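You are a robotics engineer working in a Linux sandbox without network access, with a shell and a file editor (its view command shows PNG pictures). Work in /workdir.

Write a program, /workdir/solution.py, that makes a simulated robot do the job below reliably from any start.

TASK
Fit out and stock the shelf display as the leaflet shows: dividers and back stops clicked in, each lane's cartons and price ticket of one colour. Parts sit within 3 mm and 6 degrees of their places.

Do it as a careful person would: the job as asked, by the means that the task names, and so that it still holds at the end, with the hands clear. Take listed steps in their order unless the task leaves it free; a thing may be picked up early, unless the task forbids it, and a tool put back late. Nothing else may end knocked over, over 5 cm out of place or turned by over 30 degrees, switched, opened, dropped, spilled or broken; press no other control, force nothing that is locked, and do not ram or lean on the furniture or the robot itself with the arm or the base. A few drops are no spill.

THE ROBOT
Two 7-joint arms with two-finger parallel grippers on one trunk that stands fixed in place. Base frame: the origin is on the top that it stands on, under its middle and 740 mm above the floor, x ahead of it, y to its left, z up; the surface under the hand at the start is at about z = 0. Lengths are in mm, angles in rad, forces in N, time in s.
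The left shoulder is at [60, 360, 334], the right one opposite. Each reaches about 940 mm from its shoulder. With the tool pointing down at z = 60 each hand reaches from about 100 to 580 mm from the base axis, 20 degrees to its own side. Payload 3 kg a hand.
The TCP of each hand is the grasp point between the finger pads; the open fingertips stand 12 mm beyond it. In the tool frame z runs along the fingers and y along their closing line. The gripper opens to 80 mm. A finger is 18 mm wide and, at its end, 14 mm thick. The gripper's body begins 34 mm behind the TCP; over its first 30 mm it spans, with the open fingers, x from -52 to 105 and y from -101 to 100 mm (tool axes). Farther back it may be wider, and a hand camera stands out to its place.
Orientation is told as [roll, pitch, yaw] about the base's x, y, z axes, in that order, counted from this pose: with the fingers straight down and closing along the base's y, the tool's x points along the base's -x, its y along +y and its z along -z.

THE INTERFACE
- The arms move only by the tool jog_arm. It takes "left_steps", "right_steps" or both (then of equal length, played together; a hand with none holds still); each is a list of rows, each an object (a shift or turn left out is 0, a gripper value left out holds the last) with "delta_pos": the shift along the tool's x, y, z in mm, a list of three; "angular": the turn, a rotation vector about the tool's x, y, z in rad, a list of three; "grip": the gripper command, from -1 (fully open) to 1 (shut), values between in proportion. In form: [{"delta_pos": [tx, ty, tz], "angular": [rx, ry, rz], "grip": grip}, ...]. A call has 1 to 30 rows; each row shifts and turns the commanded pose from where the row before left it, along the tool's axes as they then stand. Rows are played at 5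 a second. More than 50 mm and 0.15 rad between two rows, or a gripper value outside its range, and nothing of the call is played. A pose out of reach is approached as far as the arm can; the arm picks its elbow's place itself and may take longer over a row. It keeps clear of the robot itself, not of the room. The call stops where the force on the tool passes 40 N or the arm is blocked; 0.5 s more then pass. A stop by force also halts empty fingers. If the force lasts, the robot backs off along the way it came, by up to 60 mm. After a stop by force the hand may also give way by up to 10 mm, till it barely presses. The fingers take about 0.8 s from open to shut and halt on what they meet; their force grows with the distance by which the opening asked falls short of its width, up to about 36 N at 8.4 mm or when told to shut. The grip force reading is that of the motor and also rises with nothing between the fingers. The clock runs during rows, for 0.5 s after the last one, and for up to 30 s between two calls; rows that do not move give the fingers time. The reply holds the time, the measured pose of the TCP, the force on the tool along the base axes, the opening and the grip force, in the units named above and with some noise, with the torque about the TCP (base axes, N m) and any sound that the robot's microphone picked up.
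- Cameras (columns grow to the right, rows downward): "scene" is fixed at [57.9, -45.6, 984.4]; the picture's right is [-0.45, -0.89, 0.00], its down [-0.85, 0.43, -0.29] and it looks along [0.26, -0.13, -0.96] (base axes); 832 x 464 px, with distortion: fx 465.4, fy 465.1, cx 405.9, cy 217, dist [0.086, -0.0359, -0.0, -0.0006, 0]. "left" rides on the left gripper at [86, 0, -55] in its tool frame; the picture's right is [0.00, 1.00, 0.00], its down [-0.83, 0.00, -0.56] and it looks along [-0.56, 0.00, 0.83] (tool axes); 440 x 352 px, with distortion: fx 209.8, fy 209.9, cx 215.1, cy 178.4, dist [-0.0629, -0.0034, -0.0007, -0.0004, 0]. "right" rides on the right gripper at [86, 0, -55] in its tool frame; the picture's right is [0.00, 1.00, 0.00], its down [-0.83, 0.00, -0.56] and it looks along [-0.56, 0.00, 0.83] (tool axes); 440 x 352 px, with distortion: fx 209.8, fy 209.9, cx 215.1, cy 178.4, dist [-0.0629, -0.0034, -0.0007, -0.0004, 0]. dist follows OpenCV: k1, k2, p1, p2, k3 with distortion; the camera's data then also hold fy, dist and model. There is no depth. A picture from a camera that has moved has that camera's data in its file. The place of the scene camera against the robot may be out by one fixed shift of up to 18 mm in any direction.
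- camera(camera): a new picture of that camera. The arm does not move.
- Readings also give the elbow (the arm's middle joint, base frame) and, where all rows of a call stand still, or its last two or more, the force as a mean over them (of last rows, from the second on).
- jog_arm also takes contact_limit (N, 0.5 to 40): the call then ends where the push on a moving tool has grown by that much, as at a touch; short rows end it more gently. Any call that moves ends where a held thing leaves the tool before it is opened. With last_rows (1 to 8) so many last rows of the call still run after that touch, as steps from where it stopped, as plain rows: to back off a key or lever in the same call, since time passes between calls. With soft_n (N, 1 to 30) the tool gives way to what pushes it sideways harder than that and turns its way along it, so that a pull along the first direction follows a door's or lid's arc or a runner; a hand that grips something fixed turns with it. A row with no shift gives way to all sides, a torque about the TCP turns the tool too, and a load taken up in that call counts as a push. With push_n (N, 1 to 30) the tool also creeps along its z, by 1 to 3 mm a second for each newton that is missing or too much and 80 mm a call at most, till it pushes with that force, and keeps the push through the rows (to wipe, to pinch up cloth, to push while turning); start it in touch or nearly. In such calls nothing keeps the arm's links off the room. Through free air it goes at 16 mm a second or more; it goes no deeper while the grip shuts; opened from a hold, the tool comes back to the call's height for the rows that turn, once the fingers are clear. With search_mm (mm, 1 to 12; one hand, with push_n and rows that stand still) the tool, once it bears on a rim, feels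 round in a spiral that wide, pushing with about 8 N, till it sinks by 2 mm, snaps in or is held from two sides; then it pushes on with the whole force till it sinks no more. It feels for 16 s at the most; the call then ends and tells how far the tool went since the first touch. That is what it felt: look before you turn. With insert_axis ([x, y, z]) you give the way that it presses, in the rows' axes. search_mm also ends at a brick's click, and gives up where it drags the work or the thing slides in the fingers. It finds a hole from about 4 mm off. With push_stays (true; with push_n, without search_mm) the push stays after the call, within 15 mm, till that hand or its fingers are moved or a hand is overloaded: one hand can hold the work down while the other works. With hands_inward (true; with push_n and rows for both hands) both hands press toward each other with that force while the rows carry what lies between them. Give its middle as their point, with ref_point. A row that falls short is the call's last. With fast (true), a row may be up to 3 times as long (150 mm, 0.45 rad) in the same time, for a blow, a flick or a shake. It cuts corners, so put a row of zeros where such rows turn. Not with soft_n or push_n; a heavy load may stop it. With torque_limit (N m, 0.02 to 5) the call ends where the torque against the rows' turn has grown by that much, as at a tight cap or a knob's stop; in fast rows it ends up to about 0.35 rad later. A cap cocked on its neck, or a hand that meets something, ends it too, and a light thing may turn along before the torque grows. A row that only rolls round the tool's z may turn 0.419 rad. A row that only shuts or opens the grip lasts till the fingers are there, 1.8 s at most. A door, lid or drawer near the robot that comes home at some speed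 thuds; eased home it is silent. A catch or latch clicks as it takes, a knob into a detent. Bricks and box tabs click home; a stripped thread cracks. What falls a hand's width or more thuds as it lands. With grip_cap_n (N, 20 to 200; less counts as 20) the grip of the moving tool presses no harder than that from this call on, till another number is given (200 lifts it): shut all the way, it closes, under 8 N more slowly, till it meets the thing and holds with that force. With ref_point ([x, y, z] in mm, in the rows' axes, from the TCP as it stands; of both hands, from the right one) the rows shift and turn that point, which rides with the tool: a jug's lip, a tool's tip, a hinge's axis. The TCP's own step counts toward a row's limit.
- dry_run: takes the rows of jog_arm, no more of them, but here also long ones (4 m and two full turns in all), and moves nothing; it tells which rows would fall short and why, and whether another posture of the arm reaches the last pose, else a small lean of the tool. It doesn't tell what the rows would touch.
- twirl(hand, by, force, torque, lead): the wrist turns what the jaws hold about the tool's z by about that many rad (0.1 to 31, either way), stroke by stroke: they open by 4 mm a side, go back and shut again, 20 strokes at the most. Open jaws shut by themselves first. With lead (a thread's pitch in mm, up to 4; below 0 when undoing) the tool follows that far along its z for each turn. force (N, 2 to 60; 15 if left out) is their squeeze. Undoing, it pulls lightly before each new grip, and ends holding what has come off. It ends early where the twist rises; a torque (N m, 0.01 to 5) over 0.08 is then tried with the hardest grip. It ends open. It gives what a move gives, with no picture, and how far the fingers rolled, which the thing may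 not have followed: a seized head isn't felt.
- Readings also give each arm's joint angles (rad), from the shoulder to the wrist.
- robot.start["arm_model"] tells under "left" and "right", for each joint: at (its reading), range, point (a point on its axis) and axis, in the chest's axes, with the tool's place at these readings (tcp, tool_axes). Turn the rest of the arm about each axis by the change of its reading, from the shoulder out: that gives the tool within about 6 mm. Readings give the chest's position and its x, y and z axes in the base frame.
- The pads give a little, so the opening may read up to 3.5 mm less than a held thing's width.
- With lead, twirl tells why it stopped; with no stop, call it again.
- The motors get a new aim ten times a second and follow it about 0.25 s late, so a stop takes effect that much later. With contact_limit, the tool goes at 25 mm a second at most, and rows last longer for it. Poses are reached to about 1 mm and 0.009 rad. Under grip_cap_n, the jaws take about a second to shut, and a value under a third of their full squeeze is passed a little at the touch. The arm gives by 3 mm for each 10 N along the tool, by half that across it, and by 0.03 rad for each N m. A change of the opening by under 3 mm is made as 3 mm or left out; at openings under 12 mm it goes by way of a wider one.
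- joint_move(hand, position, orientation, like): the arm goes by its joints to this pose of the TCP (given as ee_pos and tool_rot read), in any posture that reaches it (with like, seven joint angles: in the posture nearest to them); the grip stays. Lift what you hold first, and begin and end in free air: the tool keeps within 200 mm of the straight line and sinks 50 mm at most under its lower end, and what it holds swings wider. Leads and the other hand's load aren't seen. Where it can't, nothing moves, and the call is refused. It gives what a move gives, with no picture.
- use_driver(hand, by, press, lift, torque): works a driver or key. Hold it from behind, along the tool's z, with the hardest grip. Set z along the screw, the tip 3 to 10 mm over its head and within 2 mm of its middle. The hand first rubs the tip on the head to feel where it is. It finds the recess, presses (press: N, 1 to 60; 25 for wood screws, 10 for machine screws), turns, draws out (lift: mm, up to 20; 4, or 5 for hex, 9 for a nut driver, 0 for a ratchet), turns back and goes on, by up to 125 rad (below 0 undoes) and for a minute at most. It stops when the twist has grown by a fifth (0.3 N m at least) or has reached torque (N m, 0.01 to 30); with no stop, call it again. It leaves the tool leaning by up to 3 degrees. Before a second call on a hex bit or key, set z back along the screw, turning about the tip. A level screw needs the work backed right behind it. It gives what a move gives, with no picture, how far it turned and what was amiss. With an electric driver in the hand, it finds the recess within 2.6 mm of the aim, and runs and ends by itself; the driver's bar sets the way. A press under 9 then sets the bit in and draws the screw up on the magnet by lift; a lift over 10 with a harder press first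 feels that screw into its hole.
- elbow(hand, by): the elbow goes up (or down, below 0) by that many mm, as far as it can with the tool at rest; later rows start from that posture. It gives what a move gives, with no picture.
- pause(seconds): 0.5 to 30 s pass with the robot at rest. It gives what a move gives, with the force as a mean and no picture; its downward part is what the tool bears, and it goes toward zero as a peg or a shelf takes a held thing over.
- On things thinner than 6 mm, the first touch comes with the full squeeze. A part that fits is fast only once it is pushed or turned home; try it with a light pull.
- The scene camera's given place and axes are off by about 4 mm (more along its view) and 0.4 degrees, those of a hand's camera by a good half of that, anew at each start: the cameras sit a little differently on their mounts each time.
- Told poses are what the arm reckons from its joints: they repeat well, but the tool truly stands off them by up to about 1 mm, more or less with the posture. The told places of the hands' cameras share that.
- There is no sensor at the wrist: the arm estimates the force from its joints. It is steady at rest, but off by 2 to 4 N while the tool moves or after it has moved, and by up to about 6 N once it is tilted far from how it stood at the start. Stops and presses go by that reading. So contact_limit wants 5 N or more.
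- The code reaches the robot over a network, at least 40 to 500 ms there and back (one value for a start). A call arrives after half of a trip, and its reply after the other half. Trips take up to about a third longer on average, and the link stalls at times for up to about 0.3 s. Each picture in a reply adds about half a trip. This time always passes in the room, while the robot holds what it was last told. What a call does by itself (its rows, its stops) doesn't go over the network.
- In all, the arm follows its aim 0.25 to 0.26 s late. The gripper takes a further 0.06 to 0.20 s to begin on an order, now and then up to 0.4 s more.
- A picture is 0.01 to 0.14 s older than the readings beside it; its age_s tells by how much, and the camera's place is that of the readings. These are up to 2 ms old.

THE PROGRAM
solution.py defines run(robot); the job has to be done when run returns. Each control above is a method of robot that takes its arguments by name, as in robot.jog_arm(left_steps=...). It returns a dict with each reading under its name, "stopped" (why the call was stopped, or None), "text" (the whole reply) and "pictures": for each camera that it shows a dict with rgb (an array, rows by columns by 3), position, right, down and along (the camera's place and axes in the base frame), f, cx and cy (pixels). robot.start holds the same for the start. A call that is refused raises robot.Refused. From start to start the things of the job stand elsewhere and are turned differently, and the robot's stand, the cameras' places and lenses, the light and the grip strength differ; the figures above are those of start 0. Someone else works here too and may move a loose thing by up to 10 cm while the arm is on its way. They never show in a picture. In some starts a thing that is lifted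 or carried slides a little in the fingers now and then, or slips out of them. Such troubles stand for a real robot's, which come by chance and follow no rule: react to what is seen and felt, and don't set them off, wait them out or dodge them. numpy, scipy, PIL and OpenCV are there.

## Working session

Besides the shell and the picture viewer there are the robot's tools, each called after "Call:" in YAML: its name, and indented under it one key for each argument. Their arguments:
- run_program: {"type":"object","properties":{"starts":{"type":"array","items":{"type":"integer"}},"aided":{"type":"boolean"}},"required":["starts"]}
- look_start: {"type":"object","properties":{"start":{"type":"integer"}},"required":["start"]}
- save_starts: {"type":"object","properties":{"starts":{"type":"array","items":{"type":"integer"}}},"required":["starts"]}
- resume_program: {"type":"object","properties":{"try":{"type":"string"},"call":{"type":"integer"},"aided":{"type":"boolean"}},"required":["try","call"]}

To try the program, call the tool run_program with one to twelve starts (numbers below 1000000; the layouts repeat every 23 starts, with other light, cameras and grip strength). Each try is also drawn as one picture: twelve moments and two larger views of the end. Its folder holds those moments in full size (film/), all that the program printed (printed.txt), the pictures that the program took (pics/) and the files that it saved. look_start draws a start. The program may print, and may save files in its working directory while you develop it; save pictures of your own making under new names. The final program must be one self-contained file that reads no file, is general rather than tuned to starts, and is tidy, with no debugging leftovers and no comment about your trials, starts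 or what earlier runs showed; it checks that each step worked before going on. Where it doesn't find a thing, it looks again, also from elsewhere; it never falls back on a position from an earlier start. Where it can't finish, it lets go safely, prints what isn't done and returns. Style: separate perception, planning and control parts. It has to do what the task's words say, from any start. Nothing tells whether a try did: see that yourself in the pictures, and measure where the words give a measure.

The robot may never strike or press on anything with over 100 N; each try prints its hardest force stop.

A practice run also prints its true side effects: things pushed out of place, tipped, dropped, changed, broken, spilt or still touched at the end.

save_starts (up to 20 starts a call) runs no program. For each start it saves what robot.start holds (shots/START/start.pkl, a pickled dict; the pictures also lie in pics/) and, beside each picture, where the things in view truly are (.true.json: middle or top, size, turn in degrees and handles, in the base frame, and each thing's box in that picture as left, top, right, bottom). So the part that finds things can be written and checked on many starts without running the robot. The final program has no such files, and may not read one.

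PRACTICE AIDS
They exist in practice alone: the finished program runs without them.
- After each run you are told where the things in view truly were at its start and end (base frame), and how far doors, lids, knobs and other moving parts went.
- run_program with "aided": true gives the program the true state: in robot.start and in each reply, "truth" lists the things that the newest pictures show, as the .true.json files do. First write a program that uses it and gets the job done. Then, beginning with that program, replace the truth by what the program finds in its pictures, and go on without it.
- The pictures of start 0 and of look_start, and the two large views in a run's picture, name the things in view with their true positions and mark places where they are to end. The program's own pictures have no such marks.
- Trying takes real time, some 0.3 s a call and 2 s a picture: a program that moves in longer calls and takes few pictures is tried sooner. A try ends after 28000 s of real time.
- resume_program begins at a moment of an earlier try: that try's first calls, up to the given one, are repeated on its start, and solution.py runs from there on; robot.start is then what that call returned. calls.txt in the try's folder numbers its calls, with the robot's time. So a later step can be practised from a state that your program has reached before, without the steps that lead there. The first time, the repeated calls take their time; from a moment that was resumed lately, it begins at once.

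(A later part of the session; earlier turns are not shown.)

```bash
cd /workdir && cat src/c_edges.py | sed -n 1,175p
```

```text
# =============================================================================
# PERCEPTION: pictures, and fitting edge models to them
# =============================================================================

# Cues say how the inside of an edge differs from its outside, as weights on log R, G, B; the fourth number says
# how much an edge counts that differs in some other way.
CUE = {"dark": (-0.33, -0.34, -0.33, 0), "light": (0.33, 0.34, 0.33, 0), "grey": (-1.0, 0.0, 1.0, 0),
       "white": (-0.3, 0.3, 0.9, 0), "shaded": (-0.3, 0.3, 0.9, 0.8), "purple": (0.5, -1.5, 1.0, 0),
       "blue": (-1.0, 0.0, 1.0, 0), "green": (-1.0, 1.4, -0.4, 0), "orange": (1.5, -1.0, -0.5, 0),
       "yellow": (0.2, 0.8, -1.0, 0)}
PROFILE_STEP = 0.5
PALM_SLOPE = 0.71  # in a hand's picture the palm begins this many focal lengths below the centre


class Edges:
    """Points on a model's edges, with the normals of the two faces that meet there.

    An edge is looked for where it is the model's outline; a crease also where it borders a face that looks up."""

    FIELDS = ("point", "along", "first", "second", "cue", "crease")

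    def __init__(self, point, along, first, second, cue, crease):
        self.point, self.along, self.first, self.second = point, along, first, second
        self.cue, self.crease = cue, crease

    @staticmethod
    def line(a, b, first, second, cue, step=2.5, crease=False, inset=1.0):
        a, b = np.array(a, float), np.array(b, float)
        length = np.linalg.norm(b - a)
        count = max(1, int(round(length / step)))
        share = (inset + (np.arange(count) + 0.5) / count * (length - 2 * inset)) / length
        same = [np.tile(np.asarray(v, float), (count, 1)) for v in (unit(b - a), unit(first), unit(second), CUE[cue])]
        return Edges(a + share[:, None] * (b - a), *same, np.full(count, crease))

    @staticmethod
    def prism(profile, half_width, cue, step=2.5):
        """A counter-clockwise (y, z) profile drawn out along x."""
        profile = np.array(profile, float)
        sides = np.roll(profile, -1, 0) - profile
        normals = unit(np.stack([0 * sides[:, 0], sides[:, 1], -sides[:, 0]], 1))
        lines = []
        for k, (corner, side, normal) in enumerate(zip(profile, sides, normals)):
            found = [([x, *corner], [x, *(corner + side)], normal, x * X) for x in (-half_width, half_width)]
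            if normals[k - 1] @ normal < 0.9 and np.cross(normals[k - 1], normal)[0] > 0:
                found.append(([-half_width, *corner], [half_width, *corner], normal, normals[k - 1]))
            lines += [Edges.line(*entry, cue, step, crease=True) for entry in found]
        return Edges.joined(lines)

    @staticmethod
    def joined(sets):
        sets = list(sets)
        return Edges(*(np.concatenate([getattr(s, key) for s in sets]) for key in Edges.FIELDS))

    def __len__(self):
        return len(self.point)

    def __add__(self, other):
        return Edges.joined([self, other])

    def __getitem__(self, which):
        return Edges(*(getattr(self, key)[which] for key in Edges.FIELDS))

    def at(self, where):
        turn = where[:3, :3].T
        return Edges(apply(where, self.point), self.along @ turn, self.first @ turn, self.second @ turn,
                     self.cue, self.crease)


def ramp(value, low, high):
    return np.clip((value - low) / (high - low), 0, 1)


# How well a pixel fits each colour: u = log(R/G), v = log(B/G), light is measured against the bench's.
WOOD = np.array([0.19, -0.30])
COLOURS = {
    "wood": lambda u, v, light: ramp(np.hypot(u - WOOD[0], v - WOOD[1]), 0.2, 0.12),
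    "blue": lambda u, v, light: ramp(v + 0.3 * u, 0.08, 0.22) * ramp(u + 0.25 * v, 0.14, 0.04),
    "purple": lambda u, v, light: ramp(v + u, 0.25, 0.45) * ramp(u, -0.02, 0.08) * ramp(v, 0.05, 0.2),
    "green": lambda u, v, light: ramp(u, 0.1, -0.12) * ramp(v, -0.1, -0.22) * ramp(v + u, -0.85, -0.7) ** (u > -0.2),
    "yellow": lambda u, v, light: ramp(v, -0.65, -0.95) * ramp(u, -0.2, -0.05) * ramp(u, 0.36, 0.26),
    "orange": lambda u, v, light: ramp(u, 0.28, 0.39) * ramp(v, -0.28, -0.4),
    "grey": lambda u, v, light: ramp(np.hypot(u + 0.06, v - 0.06), 0.3, 0.2),
    "white": lambda u, v, light: ramp(np.hypot(u, v), 0.22, 0.12) * ramp(light, 0.6, 0.95),
}


class View:
    """A hand camera's picture, with the camera's pose and how the robot stood."""

    def __init__(self, picture, hand=None, opening=FULL_OPENING, joints=None):
        self.rgb = np.ascontiguousarray(picture["rgb"])
        self.smooth = cv2.GaussianBlur(self.rgb.astype(np.float32), (0, 0), 0.6)
        left, _, right = np.linalg.svd(np.array([picture["right"], picture["down"], picture["along"]], float).T)
        self.camera = pose(picture["position"], left @ right)
        self.focal = np.array([picture["f"], picture.get("fy", picture["f"])], float)
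        self.centre = np.array([picture["cx"], picture["cy"]], float)
        self.lens = np.array(picture.get("dist", np.zeros(5)), float)
        self.hand, self.opening, self.joints, self.tool = hand, opening, joints, None
        self.depth = np.full(self.rgb.shape[:2], np.inf, np.float32)
        self._tints, self._shares, self._votes = None, {}, {}

    @property
    def eye(self):
        return self.camera[:3, 3]

    def pixels(self, points):
        """Where points appear; those behind the camera or far outside its field land outside the picture."""
        local = (np.asarray(points, float) - self.eye) @ self.camera[:3, :3]
        flat = local[..., :2] / np.maximum(local[..., 2:], 1.0)
        x, y = flat[..., 0], flat[..., 1]
        r2 = np.minimum(x * x + y * y, 2.2)
        k1, k2, p1, p2, k3 = self.lens
        tangential = np.stack([2 * p1 * x * y + p2 * (r2 + 2 * x * x), p1 * (r2 + 2 * y * y) + 2 * p2 * x * y], -1)
        radial = 1 + k1 * r2 + k2 * r2 ** 2 + k3 * r2 ** 3
        return (flat * radial[..., None] + tangential * (r2 < 2.2)[..., None]) * self.focal + self.centre

    def at_height(self, pixels, z):
        """The points at height z that the pixels show."""
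        pixels = np.asarray(pixels, float)
        flat = cv2.undistortPointsIter(((pixels - self.centre) / self.focal).reshape(-1, 1, 2), np.eye(3), self.lens,
                                       None, None, (cv2.TERM_CRITERIA_COUNT, 20, 0)).reshape(pixels.shape)
        rays = np.concatenate([flat, np.ones(flat.shape[:-1] + (1,))], -1) @ self.camera[:3, :3].T
        return self.eye + rays * (z - self.eye[2]) / np.minimum(rays[..., 2:], -1e-3)

    def paint(self, image, outline, value=1.0, origin=(0, 0)):
        """Fills the convex hull of some points in an image whose first pixel is the picture's `origin`."""
        corners = np.clip(self.pixels(outline) - origin, -3000, 3000)
        hull = cv2.convexHull(np.round(corners * 8).astype(np.int32))
        cv2.fillConvexPoly(image, hull, float(value), cv2.LINE_8, 3)

    def mount_at(self, mount):
        """Sets the camera on its tool, and notes how far it sees before the robot is in its way."""
        self.camera = self.tool @ mount
        shapes = list(finger_boxes(self.opening).grown(0.7).at(self.tool).corners())
        circle = rot_z(np.arange(12) * np.pi / 6)[:, :, 0]
        for hand in HANDS:
            beyond = SPHERE_LINK < (HAND_LINK - 1 if hand == self.hand else HAND_LINK + 1)
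            for middle, radius in zip(sphere_places(hand, self.joints[hand])[beyond], SPHERES[beyond, 3]):
                across = np.linalg.svd((middle - self.eye)[None])[2][[1, 2, 0]]
                shapes.append(middle + 1.1 * radius * circle @ across)
        self.depth[:] = np.inf
        for distance, shape in sorted(((np.linalg.norm(s.mean(0) - self.eye), s) for s in shapes), key=lambda e: -e[0]):
            if ((shape - self.eye) @ self.camera[:3, 2]).min() > 5:
                self.paint(self.depth, shape, distance)
        self.depth[int(self.centre[1] + PALM_SLOPE * self.focal[1]):] = 0

    def without(self, boxes):
        """The same view with these boxes blanked out."""
        blanked = copy.copy(self)
        blanked.depth = self.depth.copy()
        for outline in boxes.corners():
            if ((outline - self.eye) @ self.camera[:3, 2]).min() > 5:
                self.paint(blanked.depth, outline, 0.0)
        return blanked

    def shows(self, points, others=None, border=3):
        """Which points lie in the picture, hidden neither by the robot nor by the other boxes."""
        pixels = self.pixels(points)
        seen = ((pixels > border) & (pixels < np.array(self.rgb.shape[1::-1]) - 1 - border)).all(-1)
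        seen &= (points - self.eye) @ self.camera[:3, 2] > 15
        column, row = np.round(pixels[seen]).astype(int).T
        seen[seen] = np.linalg.norm(points[seen] - self.eye, axis=-1) < self.depth[row, column]
        if others is not None:
            seen[seen] = ~others.blocks(self.eye, points[seen])
        return seen

    def share(self, colour):
        """For each pixel how well it fits a colour, once the picture is balanced on the bench's wood."""
        if self._tints is None:
            log = np.log(self.smooth + 6)
            tint, light = log[..., ::2] - log[..., 1:2], self.smooth[..., 1]
            some, wood = tint[::3, ::3], WOOD
            for _ in range(3):
```

```bash
cd /workdir && cat src/e_finding.py
```

```text
# =============================================================================
# PERCEPTION: finding the bench, the kit and the cameras' true places
# =============================================================================

MAP_STEP = 4.0
MAP_POINTS = np.stack(np.meshgrid(np.arange(-120, 900, MAP_STEP), np.arange(-1300, 640, MAP_STEP), [0.0],
                                  indexing="ij"), -1)[:, :, 0]


def from_above(views, colour, z=0.0):
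    """For each view a map of the colour on a level plane; NaN where the view does not show it."""
    points = MAP_POINTS + z * Z
    return np.array([np.where(view.shows(points), view.share_at(colour, points), np.nan) for view in views])


def bench_ends(views):
    """How far the bench's wood is seen to reach ahead and to the right."""
    wood = (np.nan_to_num(from_above(views, "wood")).max(0) > 0.6).astype(np.uint8)
    wood = cv2.morphologyEx(wood, cv2.MORPH_OPEN, np.ones((7, 7), np.uint8))
    _, labels, stats, _ = cv2.connectedComponentsWithStats(wood)
    wood = np.isin(labels, 1 + np.nonzero(stats[1:, cv2.CC_STAT_AREA] > 1500)[0])
    if not wood.any():
        return 0.0, 0.0
    return MAP_POINTS[wood.sum(1) > 25, 0, 0].max(initial=0.0), MAP_POINTS[0, wood.sum(0) > 25, 1].min(initial=0.0)


def rough_mount(view, told):
    """A hand camera's place on its tool, from where a picture shows the finger pads."""
    view.camera, view.depth[:] = view.tool @ told, np.inf
    traces = Traces(view, pad_edges(view.opening).at(view.tool), reach=20)
    trials = grid_of(np.arange(-6.5, 6.6, 0.5), np.arange(-6.5, 6.6, 0.5), np.arange(-9, 11.1, 1.0))
    slope = -traces.sensitivity(view.eye)[:, :3] @ view.camera[:3, :3]
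    return told @ pose(trials[traces.merit(trials @ slope.T).argmax()])


def calibrate(views, mounts, marks, others=Boxes(), pads=4.0):
    """The cameras' mounts that make all views agree on the finger pads and on marks given as (edges, pose)."""
    doubt = np.concatenate([[2.5, 2.5, 3.5, 0.005, 0.005, 0.005]] * 2 + [[3, 3, 0.03]] * len(marks))
    change = np.zeros(len(doubt))

    def mount(hand):
        own = change[6 * HANDS.index(hand):][:6]
        return mounts[hand] @ pose(own[:3], rot_of(own[3:]))

    for spread in (3, 2.5, 2, 1.5, 1.2, 1):
        square, pull = np.diag(1 / doubt ** 2), -change / doubt ** 2
        for view in views:
            view.camera, depth = view.tool @ mount(view.hand), view.depth
            view.depth = np.full_like(depth, np.inf)
            found = [(Traces(view, pad_edges(view.opening).at(view.tool), reach=5), None)]
            view.depth = depth
            for k, (edges, where) in enumerate(marks):
                placed = edges.at(moved(where, change[12 + 3 * k:][:3] @ FLAT_MOVES))
                found.append((Traces(view, placed, others, reach=5), k))
            for traces, k in found:
                slope, first = np.zeros((len(traces), len(doubt))), 6 * HANDS.index(view.hand)
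                slope[:, first:first + 6] = -traces.sensitivity(view.eye) @ np.kron(np.eye(2), view.camera[:3, :3])
                offset, strength = traces.nearest(spread)
                weight = robust_weights(offset, strength, spread)
                if k is None:
                    weight *= pads / sum(other.hand == view.hand for other in views)
                else:
                    slope[:, 12 + 3 * k:15 + 3 * k] = traces.sensitivity(marks[k][1][:3, 3]) @ FLAT_MOVES.T
                    weight *= 40 / (weight.sum() + 80)
                square, pull = square + slope.T @ (slope * weight[:, None]), pull + slope.T @ (weight * offset)
        change += np.linalg.solve(square, pull)
    return {hand: mount(hand) for hand in HANDS}


def best_places(views, inside, around, yaws, z, count=1):
    """The best poses of a flat grey shape; it and the wood round it are given as boxes."""
    maps = from_above(views, "grey", z)
    vote = (np.nansum(2 * maps - 1, 0) / np.maximum(np.isfinite(maps).sum(0), 1)).astype(np.float32)
    cells = np.arange(-60, 61) * MAP_STEP
    cells = grid_of(cells, cells, [0.0]).reshape(len(cells), len(cells), 3)
    scores = []
    for yaw in yaws:
        shape, whole = (boxes.at(flat_pose(0, 0, yaw)).distance(cells).min(-1) <= 0 for boxes in (inside, around))
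        rim = whole & ~shape
        scores.append(cv2.filter2D(vote, -1, shape / shape.sum() - rim / rim.sum(), borderType=cv2.BORDER_CONSTANT))
    scores, found = np.array(scores), []
    for _ in range(count):
        k, i, j = np.unravel_index(scores.argmax(), scores.shape)
        found.append(flat_pose(*MAP_POINTS[i, j, :2], yaws[k]))
        scores[:, max(i - 25, 0):i + 25, max(j - 25, 0):j + 25] = -9
    return found


def find_base(views):
    plate = BASE_BOXES[:1]
    rough = best_places(views, plate, plate.grown(14), np.arange(36) * np.pi / 36, PLATE, 2)
    views = sorted(views, key=lambda view: -view.shows(apply(rough[0], BASE_EDGES.point)).sum())[:5]
    fits = [fit(BASE_EDGES[::4], BASE_BOXES, guess @ turn, views, (8, 8, 0.06))
            for guess in rough for turn in (np.eye(4), HALF_TURN)]
    best = max(fits, key=lambda found: found.match)
    return best.pose if best.match > 0.25 else None


def find_leaflet(views):
    """The leaflet's pose, and the lanes' colours from left to right as its view from above shows them."""
    rough = best_places(views, Boxes.spanning((-210, 210, 0, 24, -1, 1)), Boxes.spanning((-240, 240, -20, 24, -1, 1)),
                        np.linspace(-0.4, 0.4, 21) - np.pi / 2, 0.0, 3)
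    left, right, low, high = LEAFLET_PLAN
    lanes = np.array([grid_of(np.linspace(-5, 5, 4) + (left + right) / 2 + 0.35 * PITCH * lane,
                              low + np.linspace(0.25, 0.55, 6) * (high - low), [0.0]) for lane in (-1, 0, 1)])
    for guess in rough:
        where = fit(LEAFLET_EDGES, Boxes(), guess, views, (14, 14, 0.04)).pose
        points = apply(where @ LEAFLET_SHEET, lanes)
        seen = np.array([view.shows(points) for view in views])
        shares = {colour: (np.array([view.share_at(colour, points) for view in views]) * seen).sum((0, 2))
                  / np.maximum(seen.sum((0, 2)), 1) for colour in LANE_COLOURS}
        for order in itertools.permutations(LANE_COLOURS):
            if min(shares[colour][lane] for lane, colour in enumerate(order)) > 0.25:
                return where, order
    return None, None


def silhouette(view, boxes):
    """The boxes' shape in the picture, with a margin, and the pixel at which it begins."""
    corners = boxes.corners()
    pixels = np.clip(view.pixels(corners).reshape(-1, 2), -150, 600)
    origin = np.floor(pixels.min(0)).astype(int) - 3
    shape = np.zeros(np.ceil(pixels.max(0) - origin + 4).astype(int)[::-1], np.float32)
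    for outline in corners:
        view.paint(shape, outline, 1.0, origin)
    return shape, origin


def rough_poses(view, kind, colour, rests, floor_at):
    """Rough poses at which the kind's silhouette fits the picture's patches of a colour."""
    vote, found, pad = view.votes(colour), [], 400
    _, _, stats, centres = cv2.connectedComponentsWithStats((vote > 0.2).astype(np.uint8))
    vote = np.pad(vote, pad)
    for (_, _, width, height, area), centre in zip(stats[1:], centres[1:]):
        trials, reach = [], min(int(max(width, height) / 2) + 2, 90)
        for rest in rests if area > 40 else ():
            middle = apply(rest, kind.middle)[2]
            floor = floor_at(view.at_height(centre, middle))
            if floor is None:
                continue
            x, y, _ = view.at_height(centre, floor + middle)
            for yaw in np.arange(0, 2 * np.pi / len(kind.likenesses), min(0.262, 8 / kind.size[:2].max())):
                shape, origin = silhouette(view, kind.boxes.at(flat_pose(x, y, yaw, floor) @ rest))
                if area < 0.3 * shape.sum():
                    continue
                rim = 0.7 * (cv2.dilate(shape, np.ones((7, 7), np.uint8)) - shape)
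                (left, top), (right, bottom) = origin + pad - reach, origin + pad + reach + shape.shape[::-1]
                score = cv2.matchTemplate(vote[top:bottom, left:right], shape - rim, cv2.TM_CCORR)
                _, best, _, shift = cv2.minMaxLoc(score / (shape.sum() + rim.sum()))
                spot = view.at_height(centre + shift - reach, floor + middle)
                trials.append((best, flat_pose(*spot[:2], yaw, floor) @ rest))
        found += distinct([trial for trial in trials if trial[0] > 0.4], kind, 12, 0.5)[:3]
    return found


def likely_spots(views, colour, ground):
    """Points over the ground, which is a mask on the map, that look this colour from all sides."""
    points = MAP_POINTS[::2, ::2, None] + np.arange(4, 100, 12)[:, None] * Z
    total, count = np.zeros(points.shape[:3]), np.ones(points.shape[:3])
    over = points[ground[::2, ::2]]
    for view in views:
        seen = view.shows(over)
        total[ground[::2, ::2]] += seen * sampled(view.votes(colour), view.pixels(over))
        count[ground[::2, ::2]] += seen
    score, spots = gaussian_filter(np.maximum(total / count, 0) ** 3, 1.0), []
    while len(spots) < 3 and score.max() > 0.02:
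        spots.append(points[np.unravel_index(score.argmax(), score.shape)])
        score[np.linalg.norm((points - spots[-1])[..., :2], axis=-1) < 60] = 0
    return spots


def tumbled_poses(views, kind, colour, spot, solid):
    """Rough poses near a spot, at any tilt, in which a part covers the most of its colour and keeps out of the solid."""
    def cover(middles, turns):
        points, normals = middles[:, None] + skin @ turns.transpose(0, 2, 1), areas @ turns.transpose(0, 2, 1)
        shown = sum(np.maximum(normals @ unit(view.eye - spot), 0) * sampled(vote, view.pixels(points))
                    for view, vote in zip(views, votes))
        return shown.sum(1) - len(views) * ramp(solid.distance(points).min(-1), -1, -6) @ np.linalg.norm(areas, axis=1)

    views = sorted(views, key=lambda view: (not view.shows(spot[None])[0], np.linalg.norm(view.eye - spot)))[:4]
    votes, rng, size = [view.votes(colour) for view in views], np.random.default_rng(0), kind.size.max()
    solid = solid[np.argsort(solid.distance(spot))[:12]]
    skin, areas = kind.boxes.at(pose(-kind.middle)).skin(1.3 * np.sqrt(size))
    middles, turns = spot + rng.normal(0, size / 6, (1000, 3)), Rotation.from_quat(rng.normal(size=(1000, 4))).as_matrix()
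    kept, brood = 25, 16
    best = np.argsort(-cover(middles, turns))[:kept]
    for stride in np.geomspace(10, 1, 16):
        steps = rng.normal(0, stride, (kept * brood, 6)) * (np.arange(kept * brood) % brood > 0)[:, None]
        middles = np.repeat(middles[best], brood, 0) + steps[:, :3] / 2
        turns = Rotation.from_rotvec(steps[:, 3:] / 30).as_matrix() @ np.repeat(turns[best], brood, 0)
        covered = cover(middles, turns)
        best = covered.reshape(kept, brood).argmax(1) + brood * np.arange(kept)
    rated = [(covered[k], pose(middles[k], turns[k]) @ pose(-kind.middle)) for k in best]
    return [where for _, where in distinct(rated, kind, 8, 0.3)[:4]]


def distinct(rated, kind, distance, angle):
    """The best of the rated poses, leaving out those near a better one."""
    kept = []
    for score, where in sorted(rated, key=lambda entry: -entry[0]):
        if all(np.any(np.array(misplacement(kind, where, other)) > (distance, angle)) for _, other in kept):
            kept.append((score, where))
    return kept


def separate(rated, kind):
    """The best of the rated poses, leaving out those at which the part would overlap a better one."""
    kept = []
    for score, where in sorted(rated, key=lambda entry: -entry[0]):
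        if kind.boxes.at(where).gap(Boxes.joined(kind.boxes.at(other) for _, other in kept)) > -2:
            kept.append((score, where))
    return kept


def misplacement(kind, a, b):
    """Distance between the middles of two poses of a part, and the least angle between them."""
    cosine = max((np.trace(a[:3, :3].T @ (b @ like)[:3, :3]) - 1) / 2 for like in kind.likenesses)
    return np.linalg.norm(apply(a, kind.middle) - apply(b, kind.middle)), np.arccos(np.clip(cosine, -1, 1))


def agreement(views, kind, colour, where, others):
    """How well the pictures' colours bear out a part at a pose: from -1 to 1."""
    points, areas = apply(where, kind.skin[0]), kind.skin[1] @ where[:3, :3].T
    total = weight = 0.0
    for view in views:
        rays = view.eye - points
        sizes = (areas * rays).sum(1) / np.linalg.norm(rays, axis=1) ** 3
        seen = sizes > 0
        seen[seen] = view.shows(points[seen], others + kind.boxes.at(where))
        if seen.any():
            votes = sampled(view.votes(colour), view.pixels(points[seen]))
            total, weight = total + votes @ sizes[seen], weight + np.maximum(np.abs(votes), 0.4) @ sizes[seen]
    return total / max(weight, 1e-3)


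def print_lead(views, kind, colour, where, others):
    """By how much the print on a part bears out its pose rather than the same pose upside down."""
    (width, depth, height), (low, high, patch) = kind.size, kind.heading
    levels = np.arange(1.5, height - 1)
    face = grid_of(np.arange(2.5 - width / 2, width / 2 - 2), [0.0], levels)
    total, weight = 0.0, 50.0
    for view, side in itertools.product(views, (-1, 1)):
        points = apply(where, face + side * depth / 2 * Y)
        ray = view.eye - points.mean(0)
        facing = side * where[:3, 1] @ unit(ray)
        if facing > 0.25:
            seen = view.shows(points, others).reshape(-1, len(levels))
            purity = np.log(sampled(view.smooth, view.pixels(points)) + 12) @ CUE[colour][:3]
            ink = cv2.morphologyEx(purity.reshape(seen.shape), cv2.MORPH_BLACKHAT, np.ones((patch, patch)))
            sharpness = min(facing * view.focal[0] / np.linalg.norm(ray), 1.0) ** 2
            counted = sharpness * (seen & seen[:, ::-1] & (low <= levels) & (levels <= high))
            total, weight = total + (counted * (ink - ink[:, ::-1])).sum(), weight + counted.sum()
    return total / weight


def find_loose(views, kind, colour, rests, floor_at, others):
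    """Scores and poses of the parts of one kind and colour that the pictures show, the surest first."""
    rough = [entry for view in views for entry in rough_poses(view, kind, colour, rests, floor_at)]
    rated = []
    for _, guess in distinct(rough, kind, 9, 0.3)[:24]:
        if agreement(views, kind, colour, guess, others) > 0.2:
            found = fit(kind.edges[colour], kind.boxes, guess, views, (8, 8, 8 / kind.size[:2].max()), others=others)
            rated.append((found.match * agreement(views, kind, colour, found.pose, others), found.pose))
    return separate(rated, kind)


def holder_model(holder):
    """The edges and boxes of a holder that is still full."""
    edges = Edges.joined(kind.edges[kind.colours[0]].at(where) for kind, where in holder.stands if kind is not TICKET)
    return edges, Boxes.joined([holder.boxes] + [kind.boxes.at(where) for kind, where in holder.stands if kind is not FENCE])


def find_holder(model, guesses, views):
    fits = [fit(*model, guess, views, (6, 6, 0.06)) for guess in guesses]
    best = max(fits, key=lambda found: found.match, default=None)
    return best.pose if best and best.match > 0.3 else None


def ticket_colours(views, poses, others):
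    """The colours of the tickets at these poses; there is one of each."""
    face = grid_of(np.linspace(-22, 22, 12), [-1.5, 1.5], np.linspace(12, 30, 7))
    shares = []
    for where in poses:
        points = apply(where, face)
        seen = [view.shows(points, others + TICKET.boxes.at(where)) for view in views]
        shares.append({colour: sum((view.share_at(colour, points) * some).sum() for view, some in zip(views, seen))
                       for colour in LANE_COLOURS})
    return max(itertools.permutations(LANE_COLOURS),
               key=lambda order: sum(np.sqrt(share[colour]) for share, colour in zip(shares, order)))
```

```bash
cd /workdir && python3 - <<'E'
exec(open('dev/sub.py').read())
sub('dev/evalcases.py',"import os\n","import os,resource\nresource.setrlimit(resource.RLIMIT_AS,(1400<<20,1400<<20))\n",
"pickle.dump(out,","    print(out[n]['line'].replace('back stop','stop'),resource.getrusage(0).ru_maxrss//1024,file=open(f'/tmp/evp{sys.argv[1]}.txt','a'),flush=True)\npickle.dump(out,")
E
rm -f /tmp/evp?.txt; wc -w /tmp/cases.txt; timeout 560 dev/ev.sh $(cat /tmp/cases.txt) > /tmp/ev_all.txt 2>&1; pkill -f evalcases; tail -n 100 /tmp/evp0.txt /tmp/evp1.txt | cut -c1-150; grep -B8 Error /tmp/ev_all.txt | head -40
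```

```text
3086 /tmp/cases.txt
==> /tmp/evp0.txt <==
0_344 v3 11s fence:found d1 t0/0  174
0_680 v2 6s blue ticket:found d8 t81/0 LEFT fence@0 ticket@0 174
0_743 v3 16s blue ticket:found d1 t0/0; green ticket:found d2 t81/88 LEFT fence@0 174
0_865 v3 9s  LEFT fence@0 174
1_496 v3 4s   178
1_573 v3 8s fence:found d1 t0/0 LEFT fence@0 178
1_640 v3 6s  LEFT fence@0 fence@0 180
1_827 v3 7s green carton:found d1 t0/0 LEFT fence@0 fence@0 192
1_982 v2 1s  LEFT fence@0 fence@0 192
1_1289 v3 3s  LEFT fence@14 fence@1 192
2_183 v3 7s stop:found d999 t90/0  194
2_248 v3 10s stop:found d999 t90/0  194
2_337 v3 6s   194
2_451 v3 2s  LEFT fence@0 194
2_671 v3 10s header:moved d1 t4/4; green carton:found d1 t86/86 LEFT fence@0 195
2_728 v3 1s  LEFT fence@0 195
2_756 v3 4s  LEFT fence@0 195
2_1257 v3 7s stop:moved d999 t90/0 LEFT fence@0 195
2_1278 v3 16s  LEFT fence@0 198
2_1537 v3 10s fence:UNSEAT d1 t7/6 LEFT fence@0 199
3_284 v3 13s stop:found d999 t0/0  199
3_407 v3 12s fence:found d1 t71/112  199
3_502 v3 7s fence:moved d2 t70/112  199
3_805 v1 4s orange carton:found d1 t0/0  199
3_993 v11 39s orange ticket:still lost LEFT ticket@9 255
3_1048 v3 4s orange ticket:still lost LEFT ticket@9 255
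3_1107 v3 12s orange ticket:moved d1 t8/9  255
3_1154 v3 10s blue ticket:UNSEAT d3 t10/0  255
4_123 v3 18s divider:found d1 t90/90  255
4_193 v3 10s stop:found d999 t0/0  255
4_380 v3 14s green ticket:moved d2 t12/14; fence:found d2 t80/103 LEFT fence@1 255
4_890 v1 5s green ticket:still lost LEFT fence@0 ticket@38 255
4_965 v3 10s blue carton:moved d2 t0/0; header:UNSEAT d5 t3/6 LEFT fence@0 ticket@38 255

==> /tmp/evp1.txt <==
0_430 v3 2s  LEFT fence@0 138
0_702 v10 24s blue ticket:found d0 t0/0 LEFT fence@0 249
0_820 v3 5s  LEFT fence@0 249
1_218 v3 9s stop:found d999 t120/0  249
1_526 v3 11s fence:found d1 t0/1  249
1_591 v3 11s fence:moved d1 t0/0 LEFT fence@0 249
1_660 v3 4s  LEFT fence@0 fence@0 249
1_894 v3 13s orange carton:found d1 t90/90 LEFT fence@0 fence@0 249
1_1278 v3 6s  LEFT fence@14 fence@1 249
1_1322 v3 4s blue carton:UNSEAT d2 t0/0 LEFT fence@14 fence@1 249
2_217 v3 10s stop:found d999 t90/0  249
2_325 v3 3s   249
2_365 v3 9s fence:found d0 t0/0  249
2_477 v3 9s fence:moved d1 t0/0; orange carton:found d1 t0/0  249
2_715 v3 1s  LEFT fence@0 249
2_742 v3 4s green carton:moved d1 t87/86 LEFT fence@0 249
2_796 v3 15s header:moved d3 t0/4; orange carton:found d1 t90/90 LEFT fence@0 249
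2_1266 v3 13s  LEFT fence@0 249
2_1292 v3 2s  LEFT fence@0 249
3_210 v3 9s stop:found d999 t0/0  249
3_377 v3 12s fence:found d1 t90/90  249
3_487 v3 5s  LEFT fence@112 249
3_600 v3 5s   249
3_973 v3 13s orange ticket:still lost LEFT ticket@9 249
3_1031 v3 13s orange ticket:still lost LEFT ticket@9 249
3_1067 v3 6s orange ticket:found d3 t80/9  249
3_1139 v3 23s   249
3_1168 v3 8s orange ticket:moved d1 t9/9; green carton:moved+seat d1 t0/0; orange carton:moved+seat d0 t0/0  249
4_169 v3 3s   249
4_347 v3 12s fence:found d1 t0/1  249
4_493 v3 5s  LEFT fence@0 249
    seen[seen] = view.shows(points[seen], others + kind.boxes.at(where))
                 ~~~~~~~~~~^^^^^^^^^^^^^^^^^^^^^^^^^^^^^^^^^^^^^^^^^^^^^
  File "/tmp/_all.py", line 523, in shows
    seen[seen] = ~others.blocks(self.eye, points[seen])
                  ~~~~~~~~~~~~~^^^^^^^^^^^^^^^^^^^^^^^^
  File "/tmp/_all.py", line 212, in blocks
    enter, leave = np.minimum(t0, t1).max(-1), np.maximum(t0, t1).min(-1)
                   ~~~~~~~~~~^^^^^^^^
numpy._core._exceptions._ArrayMemoryError: Unable to allocate 1.49 MiB for an array with shape (557, 117, 3) and data type float64
--
    votes = sampled(view.votes(colour), view.pixels(points[seen]))
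                    ~~~~~~~~~~^^^^^^^^
  File "/tmp/_all.py", line 544, in votes
    share, wood = cv2.morphologyEx(self.share(colour), cv2.MORPH_CLOSE, np.ones((5, 5))), self.share("wood")
                                   ~~~~~~~~~~^^^^^^^^
  File "/tmp/_all.py", line 536, in share
    self._tints = tint[..., 0], tint[..., 1], light / np.median(np.append(light[::3, ::3][near], 90))
                                              ~~~~~~^~~~~~~~~~~~~~~~~~~~~~~~~~~~~~~~~~~~~~~~~~~~~~~~~
numpy._core._exceptions._ArrayMemoryError: Unable to allocate 1.18 MiB for an array with shape (352, 440) and data type float64
```

```bash
cd /workdir && ls -laS dev/cases | head -6; ls dev/cases | wc -l; ls dev/cases | grep 28_4_ | sort -t_ -k3 -n | tr '\n' ' '; sed -n 175,200p src/c_edges.py; sed -n 80,110p dev/load.py
```

```text
total 344748
-rw-r--r-- 1 agent agent 70181770 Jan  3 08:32 28_13_1591.pkl
-rw-r--r-- 1 agent agent 53137658 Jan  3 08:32 28_4_1325.pkl
-rw-r--r-- 1 agent agent 36905676 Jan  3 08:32 28_4_919.pkl
-rw-r--r-- 1 agent agent  3084021 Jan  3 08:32 28_16_2383.pkl
-rw-r--r-- 1 agent agent  3075761 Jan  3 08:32 28_16_2267.pkl
149
28_4_123.pkl 28_4_169.pkl 28_4_193.pkl 28_4_347.pkl 28_4_380.pkl 28_4_493.pkl 28_4_890.pkl 28_4_919.pkl 28_4_965.pkl 28_4_975.pkl 28_4_1325.pkl 28_4_1365.pkl             for _ in range(3):
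                near = np.linalg.norm(some - wood, axis=-1) < 0.15
                wood = (some[near].sum(0) + 300 * WOOD) / (near.sum() + 300)
            tint = tint + (WOOD - wood).astype(np.float32)
            self._tints = tint[..., 0], tint[..., 1], light / np.median(np.append(light[::3, ::3][near], 90))
        if colour not in self._shares:
            self._shares[colour] = COLOURS[colour](*self._tints).astype(np.float32)
        return self._shares[colour]

    def votes(self, colour):
        """For each pixel: 1 for the colour and for print within it, -1 for the bench, little for the rest."""
        if colour not in self._votes:
            share, wood = cv2.morphologyEx(self.share(colour), cv2.MORPH_CLOSE, np.ones((5, 5))), self.share("wood")
            outlines, _ = cv2.findContours((share > 0.5).astype(np.uint8), cv2.RETR_EXTERNAL, cv2.CHAIN_APPROX_SIMPLE)
            share = np.maximum(share, cv2.drawContours(np.zeros_like(share), outlines, -1, 1.0, -1) * (1 - wood))
            self._votes[colour] = share - (1 - share) * (0.25 + 0.75 * wood)
        return self._votes[colour] * np.isinf(self.depth)

    def share_at(self, colour, points):
        return sampled(self.share(colour), self.pixels(points))


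def sampled(image, pixels, how=cv2.INTER_LINEAR):
    grid = np.asarray(pixels, np.float32).reshape(-1, pixels.shape[-2], 2)
    found = cv2.remap(image, grid[..., 0], grid[..., 1], how, borderMode=cv2.BORDER_REPLICATE)
    return found.reshape(pixels.shape[:-1] + image.shape[2:])
    def calls(s,a,b): return [c for c in s.by if a<=c<=b]
    def place(s,call): return placeof(s.st[max(k for k in s.st if k<=call)])
def truepose(t,kind): return pose(np.array(t['centre'])-kind.middle,rot_z(np.radians(t['yaw'])))
def overlay(v,part,where,others=Boxes(),**k):
    return draw(v,[Traces(v,part.edges.at(where),others+part.kind.boxes.at(where),3)],**k)
TN={'divider':'divider','back stop':'stop','fence':'fence','carton':'carton','ticket':'ticket','header':'header'}
def case(name):
    d=pickle.load(open(f'/workdir/dev/cases/{name}.pkl','rb'))
    a=[dict(x,rgb=cv2.imdecode(x['rgb'],1)) for x in d['first']]
    rig=rigof({**a[0]['read'],'pictures':{'left':a[0],'right':a[1]}}); rig.mount=d['state']['mount']; V=[]
    for x in d['shots']:
        rig.reply=x['read']; v=rig.view(x['cam'],dict(x,rgb=cv2.imdecode(x['rgb'],1))); v.call=x['call']; V.append(v)
    W=placeof(d['state']); odd=[]
    for t in d['truth'].values():
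        ks=[k for k,v in TN.items() if v in t['name']]
        if ks and t['centre'][2]<130 and min([np.linalg.norm(p.middle()-t['centre']) for p in W.parts if p.kind.name==ks[0]] or [999])>6: odd.append((KINDS[ks[0]],np.array(t['centre']),t['tilt'],t['yaw']))
    return W,V,d['point'],odd,list(d['truth'].values())
def cropat(v,pt,r=45,sc=3,trs=(),text=None):
    c=np.clip(v.pixels(np.array(pt,float)),r,np.array(v.rgb.shape[1::-1])-r).astype(int)
    return draw(v,trs,sc=sc,crop=(c[0]-r,c[0]+r,c[1]-r,c[1]+r),text=text)
```

```bash
cd /workdir && rm dev/cases/28_13_1591.pkl dev/cases/28_4_1325.pkl dev/cases/28_4_919.pkl; cat dev/why.py; cat src/g_grasps.py
```

```text
import collections
def why(W,p,where=None,seat=None,hands=HANDS,taking=True,top=6,grasps=None):
    s=Station(W,p,p.pose if where is None else where,seat=seat); rows=[]; cnt=collections.Counter()
    for g in grasps or GRASPS[p.kind]:
        T=s.where@g.tool
        if T[2,2]>-.45 or (seat and not g.firm): continue
        pal=PALM.at(T); gaps=[pal.gap(b) for b in (s.room,W.things([p]),FOOT_ROOM)]
        fg=finger_boxes(g.width+(5 if taking else 2.4)).at(T).gap(s.fine if taking else s.snug)
        for h in hands:
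            Q=postures(h,T,144); Q=Q[np.abs(Q[:,2])<1.6]; sp=s.spaces[h]
            ok=min(gaps)>2 and fg>taking
            if not len(Q): cnt[h,'noik',ok]+=1; continue
            c=sp.clearance(Q,True); k=c.argmax(); q=Q[k]
            pl=sphere_places(h,q); outer=(sp.link>=2)&(sp.link<7)
            rm=(sp.obstacles.distance(pl[outer])-sp.keep_off[outer]); i,j=np.unravel_index(rm.argmin(),rm.shape)
            acc=ok and s.least_cost(h,g,taking)<np.inf and s.access(h,g)
            cnt[h,'ACC' if acc else 'noway' if c[k]>8 and ok else 'arm' if c[k]<=8 else 'hand',ok]+=1
            rows.append((min(min(gaps)-2,fg-taking,c[k]-8)+100*bool(acc),f"{h[0]} w{g.width} tip{apply(g.tool,(0,0,12)).round(0)} z{g.tool[:3,2].round(2)} x{T[:2,0].round(1)} palm room/things/foot {np.round(gaps)} fing {fg:.1f} arm {c[k]:.0f} (L{sp.link[outer][i]} box{j} {rm.min():.0f}) q{q.round(1)} {acc and round(acc.cost,1)}"))
    print(P(s.where),{f'{k[0][0]}:{k[1]}{"" if k[2] else "-"}':v for k,v in cnt.items()})
    for r in sorted(rows,key=lambda r:-r[0])[:top]: print('  %.0f'%r[0],r[1])
def near(W,xy,kind): return min((p for p in W.parts if p.kind is kind),key=lambda p:np.linalg.norm(p.pose[:2,3]-xy))
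def built(n,steps,more=0):
    W=layout(n)
    for k in range(steps+1):
        while d:=early_drag(W):
            if d.slide: W.move(d.source.board,d.slide[-1])
            else: d.source.part.pose=d.target.where
        W=filled(W,STEPS[k][:more if k==steps else 9])
    return W
def whyseat(W,seat,**k):
    p=W.candidates(seat)[0]; why(W,p,W.base@seat.pose,seat,taking=False,**k)


# =============================================================================
# PLANNING: grasps, and how a hand gets to a part or to its place
# =============================================================================

HEADROOM = 32.0  # how far a travelling hand or load stays above the parts
TAKING_PLAY = 2.5  # the least room between an open finger and a part that is to be taken
OUT_OF_REACH_COST = 20.0
TIP_ROOM = 0.7  # between the fingertips and what a flat part lies on
NUDGE = 1.2  # how far an opening finger may push a part in the next lane
# Ways up from a grasp: the heading from the line away from the shoulder, the length along it, and the tool's outward lean.
SLANTS = [(0, 0, 0), (0, 70, 0), (0, 60, -0.35), (0, 70, 0.35), (0, 100, -0.6), (0, 130, 0.6), (np.pi, 70, 0),
          *[(turn, length, lean) for length, lean in ((70, 0), (70, -0.4), (140, 0)) for turn in (1.3, -1.3)]]


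@dataclass(eq=False)
class Grasp:
    """The tool's pose in a part's frame, the part's width there, and its `span` if it stands askew between the pads.

    Only a firm grasp puts a part into its seat."""
    tool: np.ndarray
    width: float
    span: float
    cost: float
    firm: bool


def pinches(kind, axis, width, tips, leans, cost=0.0, toward=-Z, skew=0.0, firm=True):
    """Grasps with the fingertips at these points, leaning about their closing line by some degrees from a direction.

    Those that leave the pads too little to hold, or bring the palm against the part, are left out."""
    found = []
    for tip, lean, closing in itertools.product(tips, np.radians(leans), (axis, -axis)):
        along = rot_of(lean * axis) @ toward
        axes = np.column_stack([np.cross(closing, along), closing, along])
        tool = pose(np.array(tip) - FINGER_REACH * along, axes)
        pads = [apply(tool, PAD_POINTS + side * (width / 2 - 0.5) * Y) for side in (-1, 1)]
        held = min((kind.boxes.distance(pad).min(1) < 0).sum() for pad in pads)
        if held >= 15 and PALM.at(tool).gap(kind.boxes) > 2:
            tool = pose(turn=rot_z(skew)) @ tool
            span = 2 * np.abs(kind.boxes.at(inverse(tool)).corners()[..., 1]).max() if skew else width
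            found.append(Grasp(tool, width, span, cost + abs(lean) + 25 / held, firm))
    return found


def both_ways(*values):
    return sorted({side * value for value in values for side in (-1, 1)}, key=abs)


def flat_pinches(kind, axis, width, spot, normal):
    """Grasps of a flat part's edges, for when it lies on either face."""
    depth = kind.size @ normal / 2 - TIP_ROOM
    return [grasp for side in (-1, 1) for grasp in
            pinches(kind, axis, width, [spot - side * depth * normal], [0], toward=-side * normal, firm=False)]


def divider_grasps(kind):
    leans = both_ways(0, 15, 30, 40)
    return (pinches(kind, X, 7, [(0, 9, 31)], leans) + pinches(kind, X, 7, [(0, 28, 33), (0, -14, 27)], leans, 0.6)
            + pinches(kind, X, 7, [(0, 58, 34), (0, -45, 20)], both_ways(0, 10, 25), 1.0, firm=False)
            + flat_pinches(kind, Z, 50, np.array([0, 55, 25]), X))


def stop_grasps(kind):
    return (pinches(kind, Y, 4, [(0, -15, 42)], both_ways(0, 15, 30, 45))
            + pinches(kind, Y, 4, [(x, -15, 46) for x in (-9, 0, 9)], both_ways(0, 15, 30), 0.8)
            + pinches(kind, X, 36, [(0, y, 50) for y in (-20, -15, -10)], both_ways(0, 20), 1.0, firm=False)
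            + pinches(kind, X, 36, [(0, y, 3) for y in (-4, 4, 9)], both_ways(0, 15, 30), toward=-Y, firm=False)
            + pinches(kind, X, 36, [(0, -9.3, 7.7)], [45], 1.0, toward=-Y, firm=False)
            + pinches(kind, X, 36, [(0, -2, 9)], (50, 30, 10, -10, -30), toward=Y, firm=False)
            + pinches(kind, Z, 6, [(x, 5, 3) for x in (-12.5, 12.5)], both_ways(0, 15), 0.8, toward=-Y, firm=False)
            + [grasp for side in (-1, 1) for axis, width, y, z in ((Z, 6, 7, 3), (Y, 4, -15, 48)) for grasp in
               pinches(kind, axis, width, [(6 * side, y, z)], both_ways(0, 15), toward=-side * X, firm=False)])


def fence_grasps(kind):
    leans = both_ways(0, 8, 15, 30, 45)
    return (pinches(kind, Y, 3, [(0, 0, 21), (0, 0, 27)], leans)
            + pinches(kind, Y, 3, [(x, 0, 25) for x in (-13, 13)], leans, 0.6)
            + pinches(kind, X, 44, [(0, 0, 24)], leans)
            + pinches(kind, X, 44, [(0, y, 30) for y in (-5, 0, 5)], leans, 0.4)
            + flat_pinches(kind, X, 44, np.array([0, 0, 10]), Y))


def carton_grasps(kind):
    leans = both_ways(0, 8, 15, 30, 45, 60)
    return (pinches(kind, X, 50, [(0, 0, 54)], leans) + pinches(kind, X, 50, [(0, 0, 61)], leans, 0.2)
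            + pinches(kind, X, 50, [(0, 0, 67)], leans, 0.6) + pinches(kind, X, 50, [(0, 0, 72.7)], leans, 1.0)
            + pinches(kind, X, 50, [(0, y, z) for y, z in ((-8, 68), (8, 68), (-9, 75), (9, 75))], leans, 1.2)
            + pinches(kind, Y, 34, [(0, 0, 62)], leans, 0.2) + pinches(kind, Y, 34, [(0, 0, 69)], leans, 0.8)
            + pinches(kind, Y, 34, [(x, 0, 64) for x in (-15, 15)], leans, 0.7))


def ticket_grasps(kind):
    leans = both_ways(0, 4, 8, 14, 22, 30, 40, 50, 58)
    return (pinches(kind, X, 48, [(0, 0, 16), (0, 0, 22)], leans)
            + pinches(kind, X, 48, [(0, y, z) for y in (-4, 4) for z in (17, 22)], leans, 0.5)
            + pinches(kind, Y, 3, [(0, 0, 16)], both_ways(0, 15, 30))
            + flat_pinches(kind, X, 48, np.array([0, 0, 6]), Y))


def clip_grasps(kind):
    return pinches(kind, Y, 10, [(0, 0, 1.5)], [0]) + pinches(kind, X, 26, [(0, 0, 1.5)], [0], 0.3)


GRASPS = {DIVIDER: divider_grasps(DIVIDER), STOP: stop_grasps(STOP), FENCE: fence_grasps(FENCE),
          CARTON: carton_grasps(CARTON), TICKET: ticket_grasps(TICKET),
          HEADER: pinches(HEADER, Y, 4, [(0, 0, 106)], both_ways(0, 15, 30)),
          **{kind: pinches(kind, Y, kind.size[1], [(0, 0, max(1.5, kind.size[2] - 14))], [0]) for kind, _ in BASE.handles},
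          **{kind: clip_grasps(kind) for kind, _ in TRAY.handles}}


def rough_grasps(part):
    """Grasps that go by how a part happens to lie; they serve to get it out of a tight spot."""
    kind, down, found = part.kind, -part.pose[2, :3], []
    corners = kind.boxes.corners().reshape(-1, 3) - kind.middle
    for axis, width in zip(np.eye(3), kind.size):
        if width < FULL_OPENING - 10 and abs(axis @ down) < 0.85:
            toward = unit(down - (axis @ down) * axis)
            across = np.cross(axis, toward)
            top, bottom, reach = (corners @ toward).min(), (corners @ toward).max(), (corners @ across).max()
            depths = {min(top + depth, bottom - floor - TIP_ROOM) for depth in (6, 11, 17, 26) for floor in (0, BOARD)}
            for share in both_ways(0, 0.4, 0.8):
                tips = [kind.middle + depth * toward + share * reach * across for depth in depths]
                found += pinches(kind, axis, width, tips, both_ways(0, 20, 40, 55), 1 + abs(share), toward, firm=False)
    return found + (skew_grasps(kind) if kind is CARTON and is_upright(part.pose) else [])


@functools.cache
def skew_grasps(kind):
    """Grasps of a standing block that turn it square between the pads, or hold it by two opposite corners."""
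    skews = [(X, 50, both_ways(0.17, 0.35)), (Y, 34, both_ways(0.17, 0.35, 0.52, 0.7, np.arctan2(50, 34)))]
    return [grasp for axis, width, turns in skews for skew in turns for lean in both_ways(15, 30, 45, 60)
            for depth in (0, 8) for grasp in
            pinches(kind, axis, width, [z * Z + depth * np.sign(lean) * np.cross(Z, axis) for z in (50, 58)], [lean],
                    2.5 + abs(skew), skew=skew, firm=False)]


@dataclass
class Access:
    """How a hand gets down to a grasp: tool poses from over the `height` on, and postures for the first of them."""
    hand: str
    grasp: Grasp
    opening: float
    height: float
    tools: list
    joints: np.ndarray
    costs: np.ndarray

    @property
    def cost(self):
        return self.costs[0]


class Station:
    """A pose at which a part can be taken or left, with what stands round it.

    `rim` is the height of the socket or clip there, and `cost` that of the part's further way."""

    def __init__(self, place, part, where, cost=0.0, seat=None, rim=0.0):
        self.part, self.where, self.cost, self.seat, self.rim = part, where, cost, seat, rim
        self.board = place.board_under(apply(where, part.kind.middle))
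        self.on_board = inverse(place.boards[self.board]) @ where if self.board else None
        self.room = place.room()
        self.fine = self.room + place.things([part]) + FOOT_ROOM
        beside = [other for other in place.parts if other.seat and other.kind is part.kind and not part.kind.clicks]
        self.snug = (self.room + place.things([part] + beside) + FOOT_ROOM
                     + Boxes.joined(other.boxes() for other in beside).grown(-NUDGE * X))
        self.coarse = self.room + place.things([part], fine=False)
        self.spaces = {hand: Space(hand, self.coarse, PARKED) for hand in HANDS}
        self.failures = Counter(hand for hand, spot in place.out_of_reach if np.linalg.norm(spot - where[:3, 3]) < 20)
        self.finger_room = functools.cache(self._finger_room)
        self.postures = functools.cache(self._postures)
        self.access = functools.cache(self._access)

    def _finger_room(self, grasp):
        """The widest useful opening that fits there, and what the tightness costs."""
        tool = self.where @ grasp.tool
        palm_room = PALM.at(tool).gap(self.fine) if tool[2, 2] < -0.45 else 0
        if palm_room > 2:
            tool = tool if grasp.firm else shifted(tool, Z)
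            for play, room in ((7, 1.5), (5, 1.5), (3.5, 1.5), (TAKING_PLAY, 1), (1.6, 0), (1.2, 0)):
                opening = min(grasp.span + 2 * play, FULL_OPENING)
                nudges = play < 1.5
                if finger_boxes(opening).at(tool).gap(self.snug if nudges else self.fine) > room:
                    return opening, 1.0 / play + nudges + 1.5 * np.exp(-palm_room / 4)
        return 0.0, np.inf

    def _postures(self, hand, grasp):
        return self.spaces[hand].rated_postures([self.where @ grasp.tool], near_work=True)

    def least_cost(self, hand, grasp, taking):
        """A cost that the access with this hand and grasp will not fall below."""
        opening, tightness = self.finger_room(grasp) if grasp.firm or not self.seat else (0.0, np.inf)
        if opening < grasp.span + 2 * TAKING_PLAY * taking:
            return np.inf
        return tightness + self.postures(hand, grasp)[1].min(initial=np.inf) + OUT_OF_REACH_COST * self.failures[hand]

    def _ways_up(self, hand, grasp, opening):
        """Chains of tool poses: straight up, or else slanting off, as near the arm's own foot or at full stretch."""
        tool = self.where @ grasp.tool
        body = hand_boxes(opening) + self.part.kind.boxes.at(inverse(grasp.tool))
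        outward = unit((tool[:3, 3] - SHOULDER[hand]) * (1, 1, 0))
        for (turn, length, lean), height in itertools.product(SLANTS, (TALLEST_PART, TALLEST_LOOSE)):
            top = moved(tool, np.concatenate([length * rot_z(turn) @ outward, lean * np.cross(Z, outward)]))
            top = shifted(top, (height + HEADROOM - body.at(top).corners()[..., 2].min()) * Z)
            lows = [[shifted(tool, low * Z)] for low in (35, 55, 85) if low < top[2, 3] - tool[2, 3]]
            detour = 0.003 * length + abs(lean) + 0.8 * (height < TALLEST_PART)
            yield height, [[tool, *low, top] for low in (lows if length else [[]])], detour

    def _is_free(self, tools, grasp, opening):
        load = self.part.kind.boxes.at(inverse(grasp.tool))
        for tool in spaced(tools, 15)[1:]:
            aside = np.linalg.norm(tool[:2, 3] - tools[0][:2, 3]) > 1
            if (PALM.at(tool).gap(self.fine) < 2 + 3 * aside
                    or finger_boxes(opening).at(tool).gap(self.snug) < 4 * aside
                    or load.at(tool).gap(self.coarse if aside else self.room) < 1 + 5 * aside):
                return False
        return hand_boxes(opening).at(tools[-1]).gap(self.fine) > 15

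    def _access(self, hand, grasp):
        opening, tightness = self.finger_room(grasp)
        start, least = self.postures(hand, grasp)
        found, extra = [], tightness + OUT_OF_REACH_COST * self.failures[hand]
        for height, chains, detour in self._ways_up(hand, grasp, opening):
            for tools in chains:
                joints, costs = self.spaces[hand].rated_postures(spaced(tools, 50), near_work=True, start=start[:30:2])
                if not len(joints):
                    break
                if self._is_free(tools, grasp, opening):
                    found.append(Access(hand, grasp, opening, height, tools[::-1], joints, costs + extra + detour))
                    break
            if found and (found[-1].cost < least[0] + extra + 1.2 or len(found) > 2):
                break
        return min(found, key=lambda access: access.cost, default=None)
```

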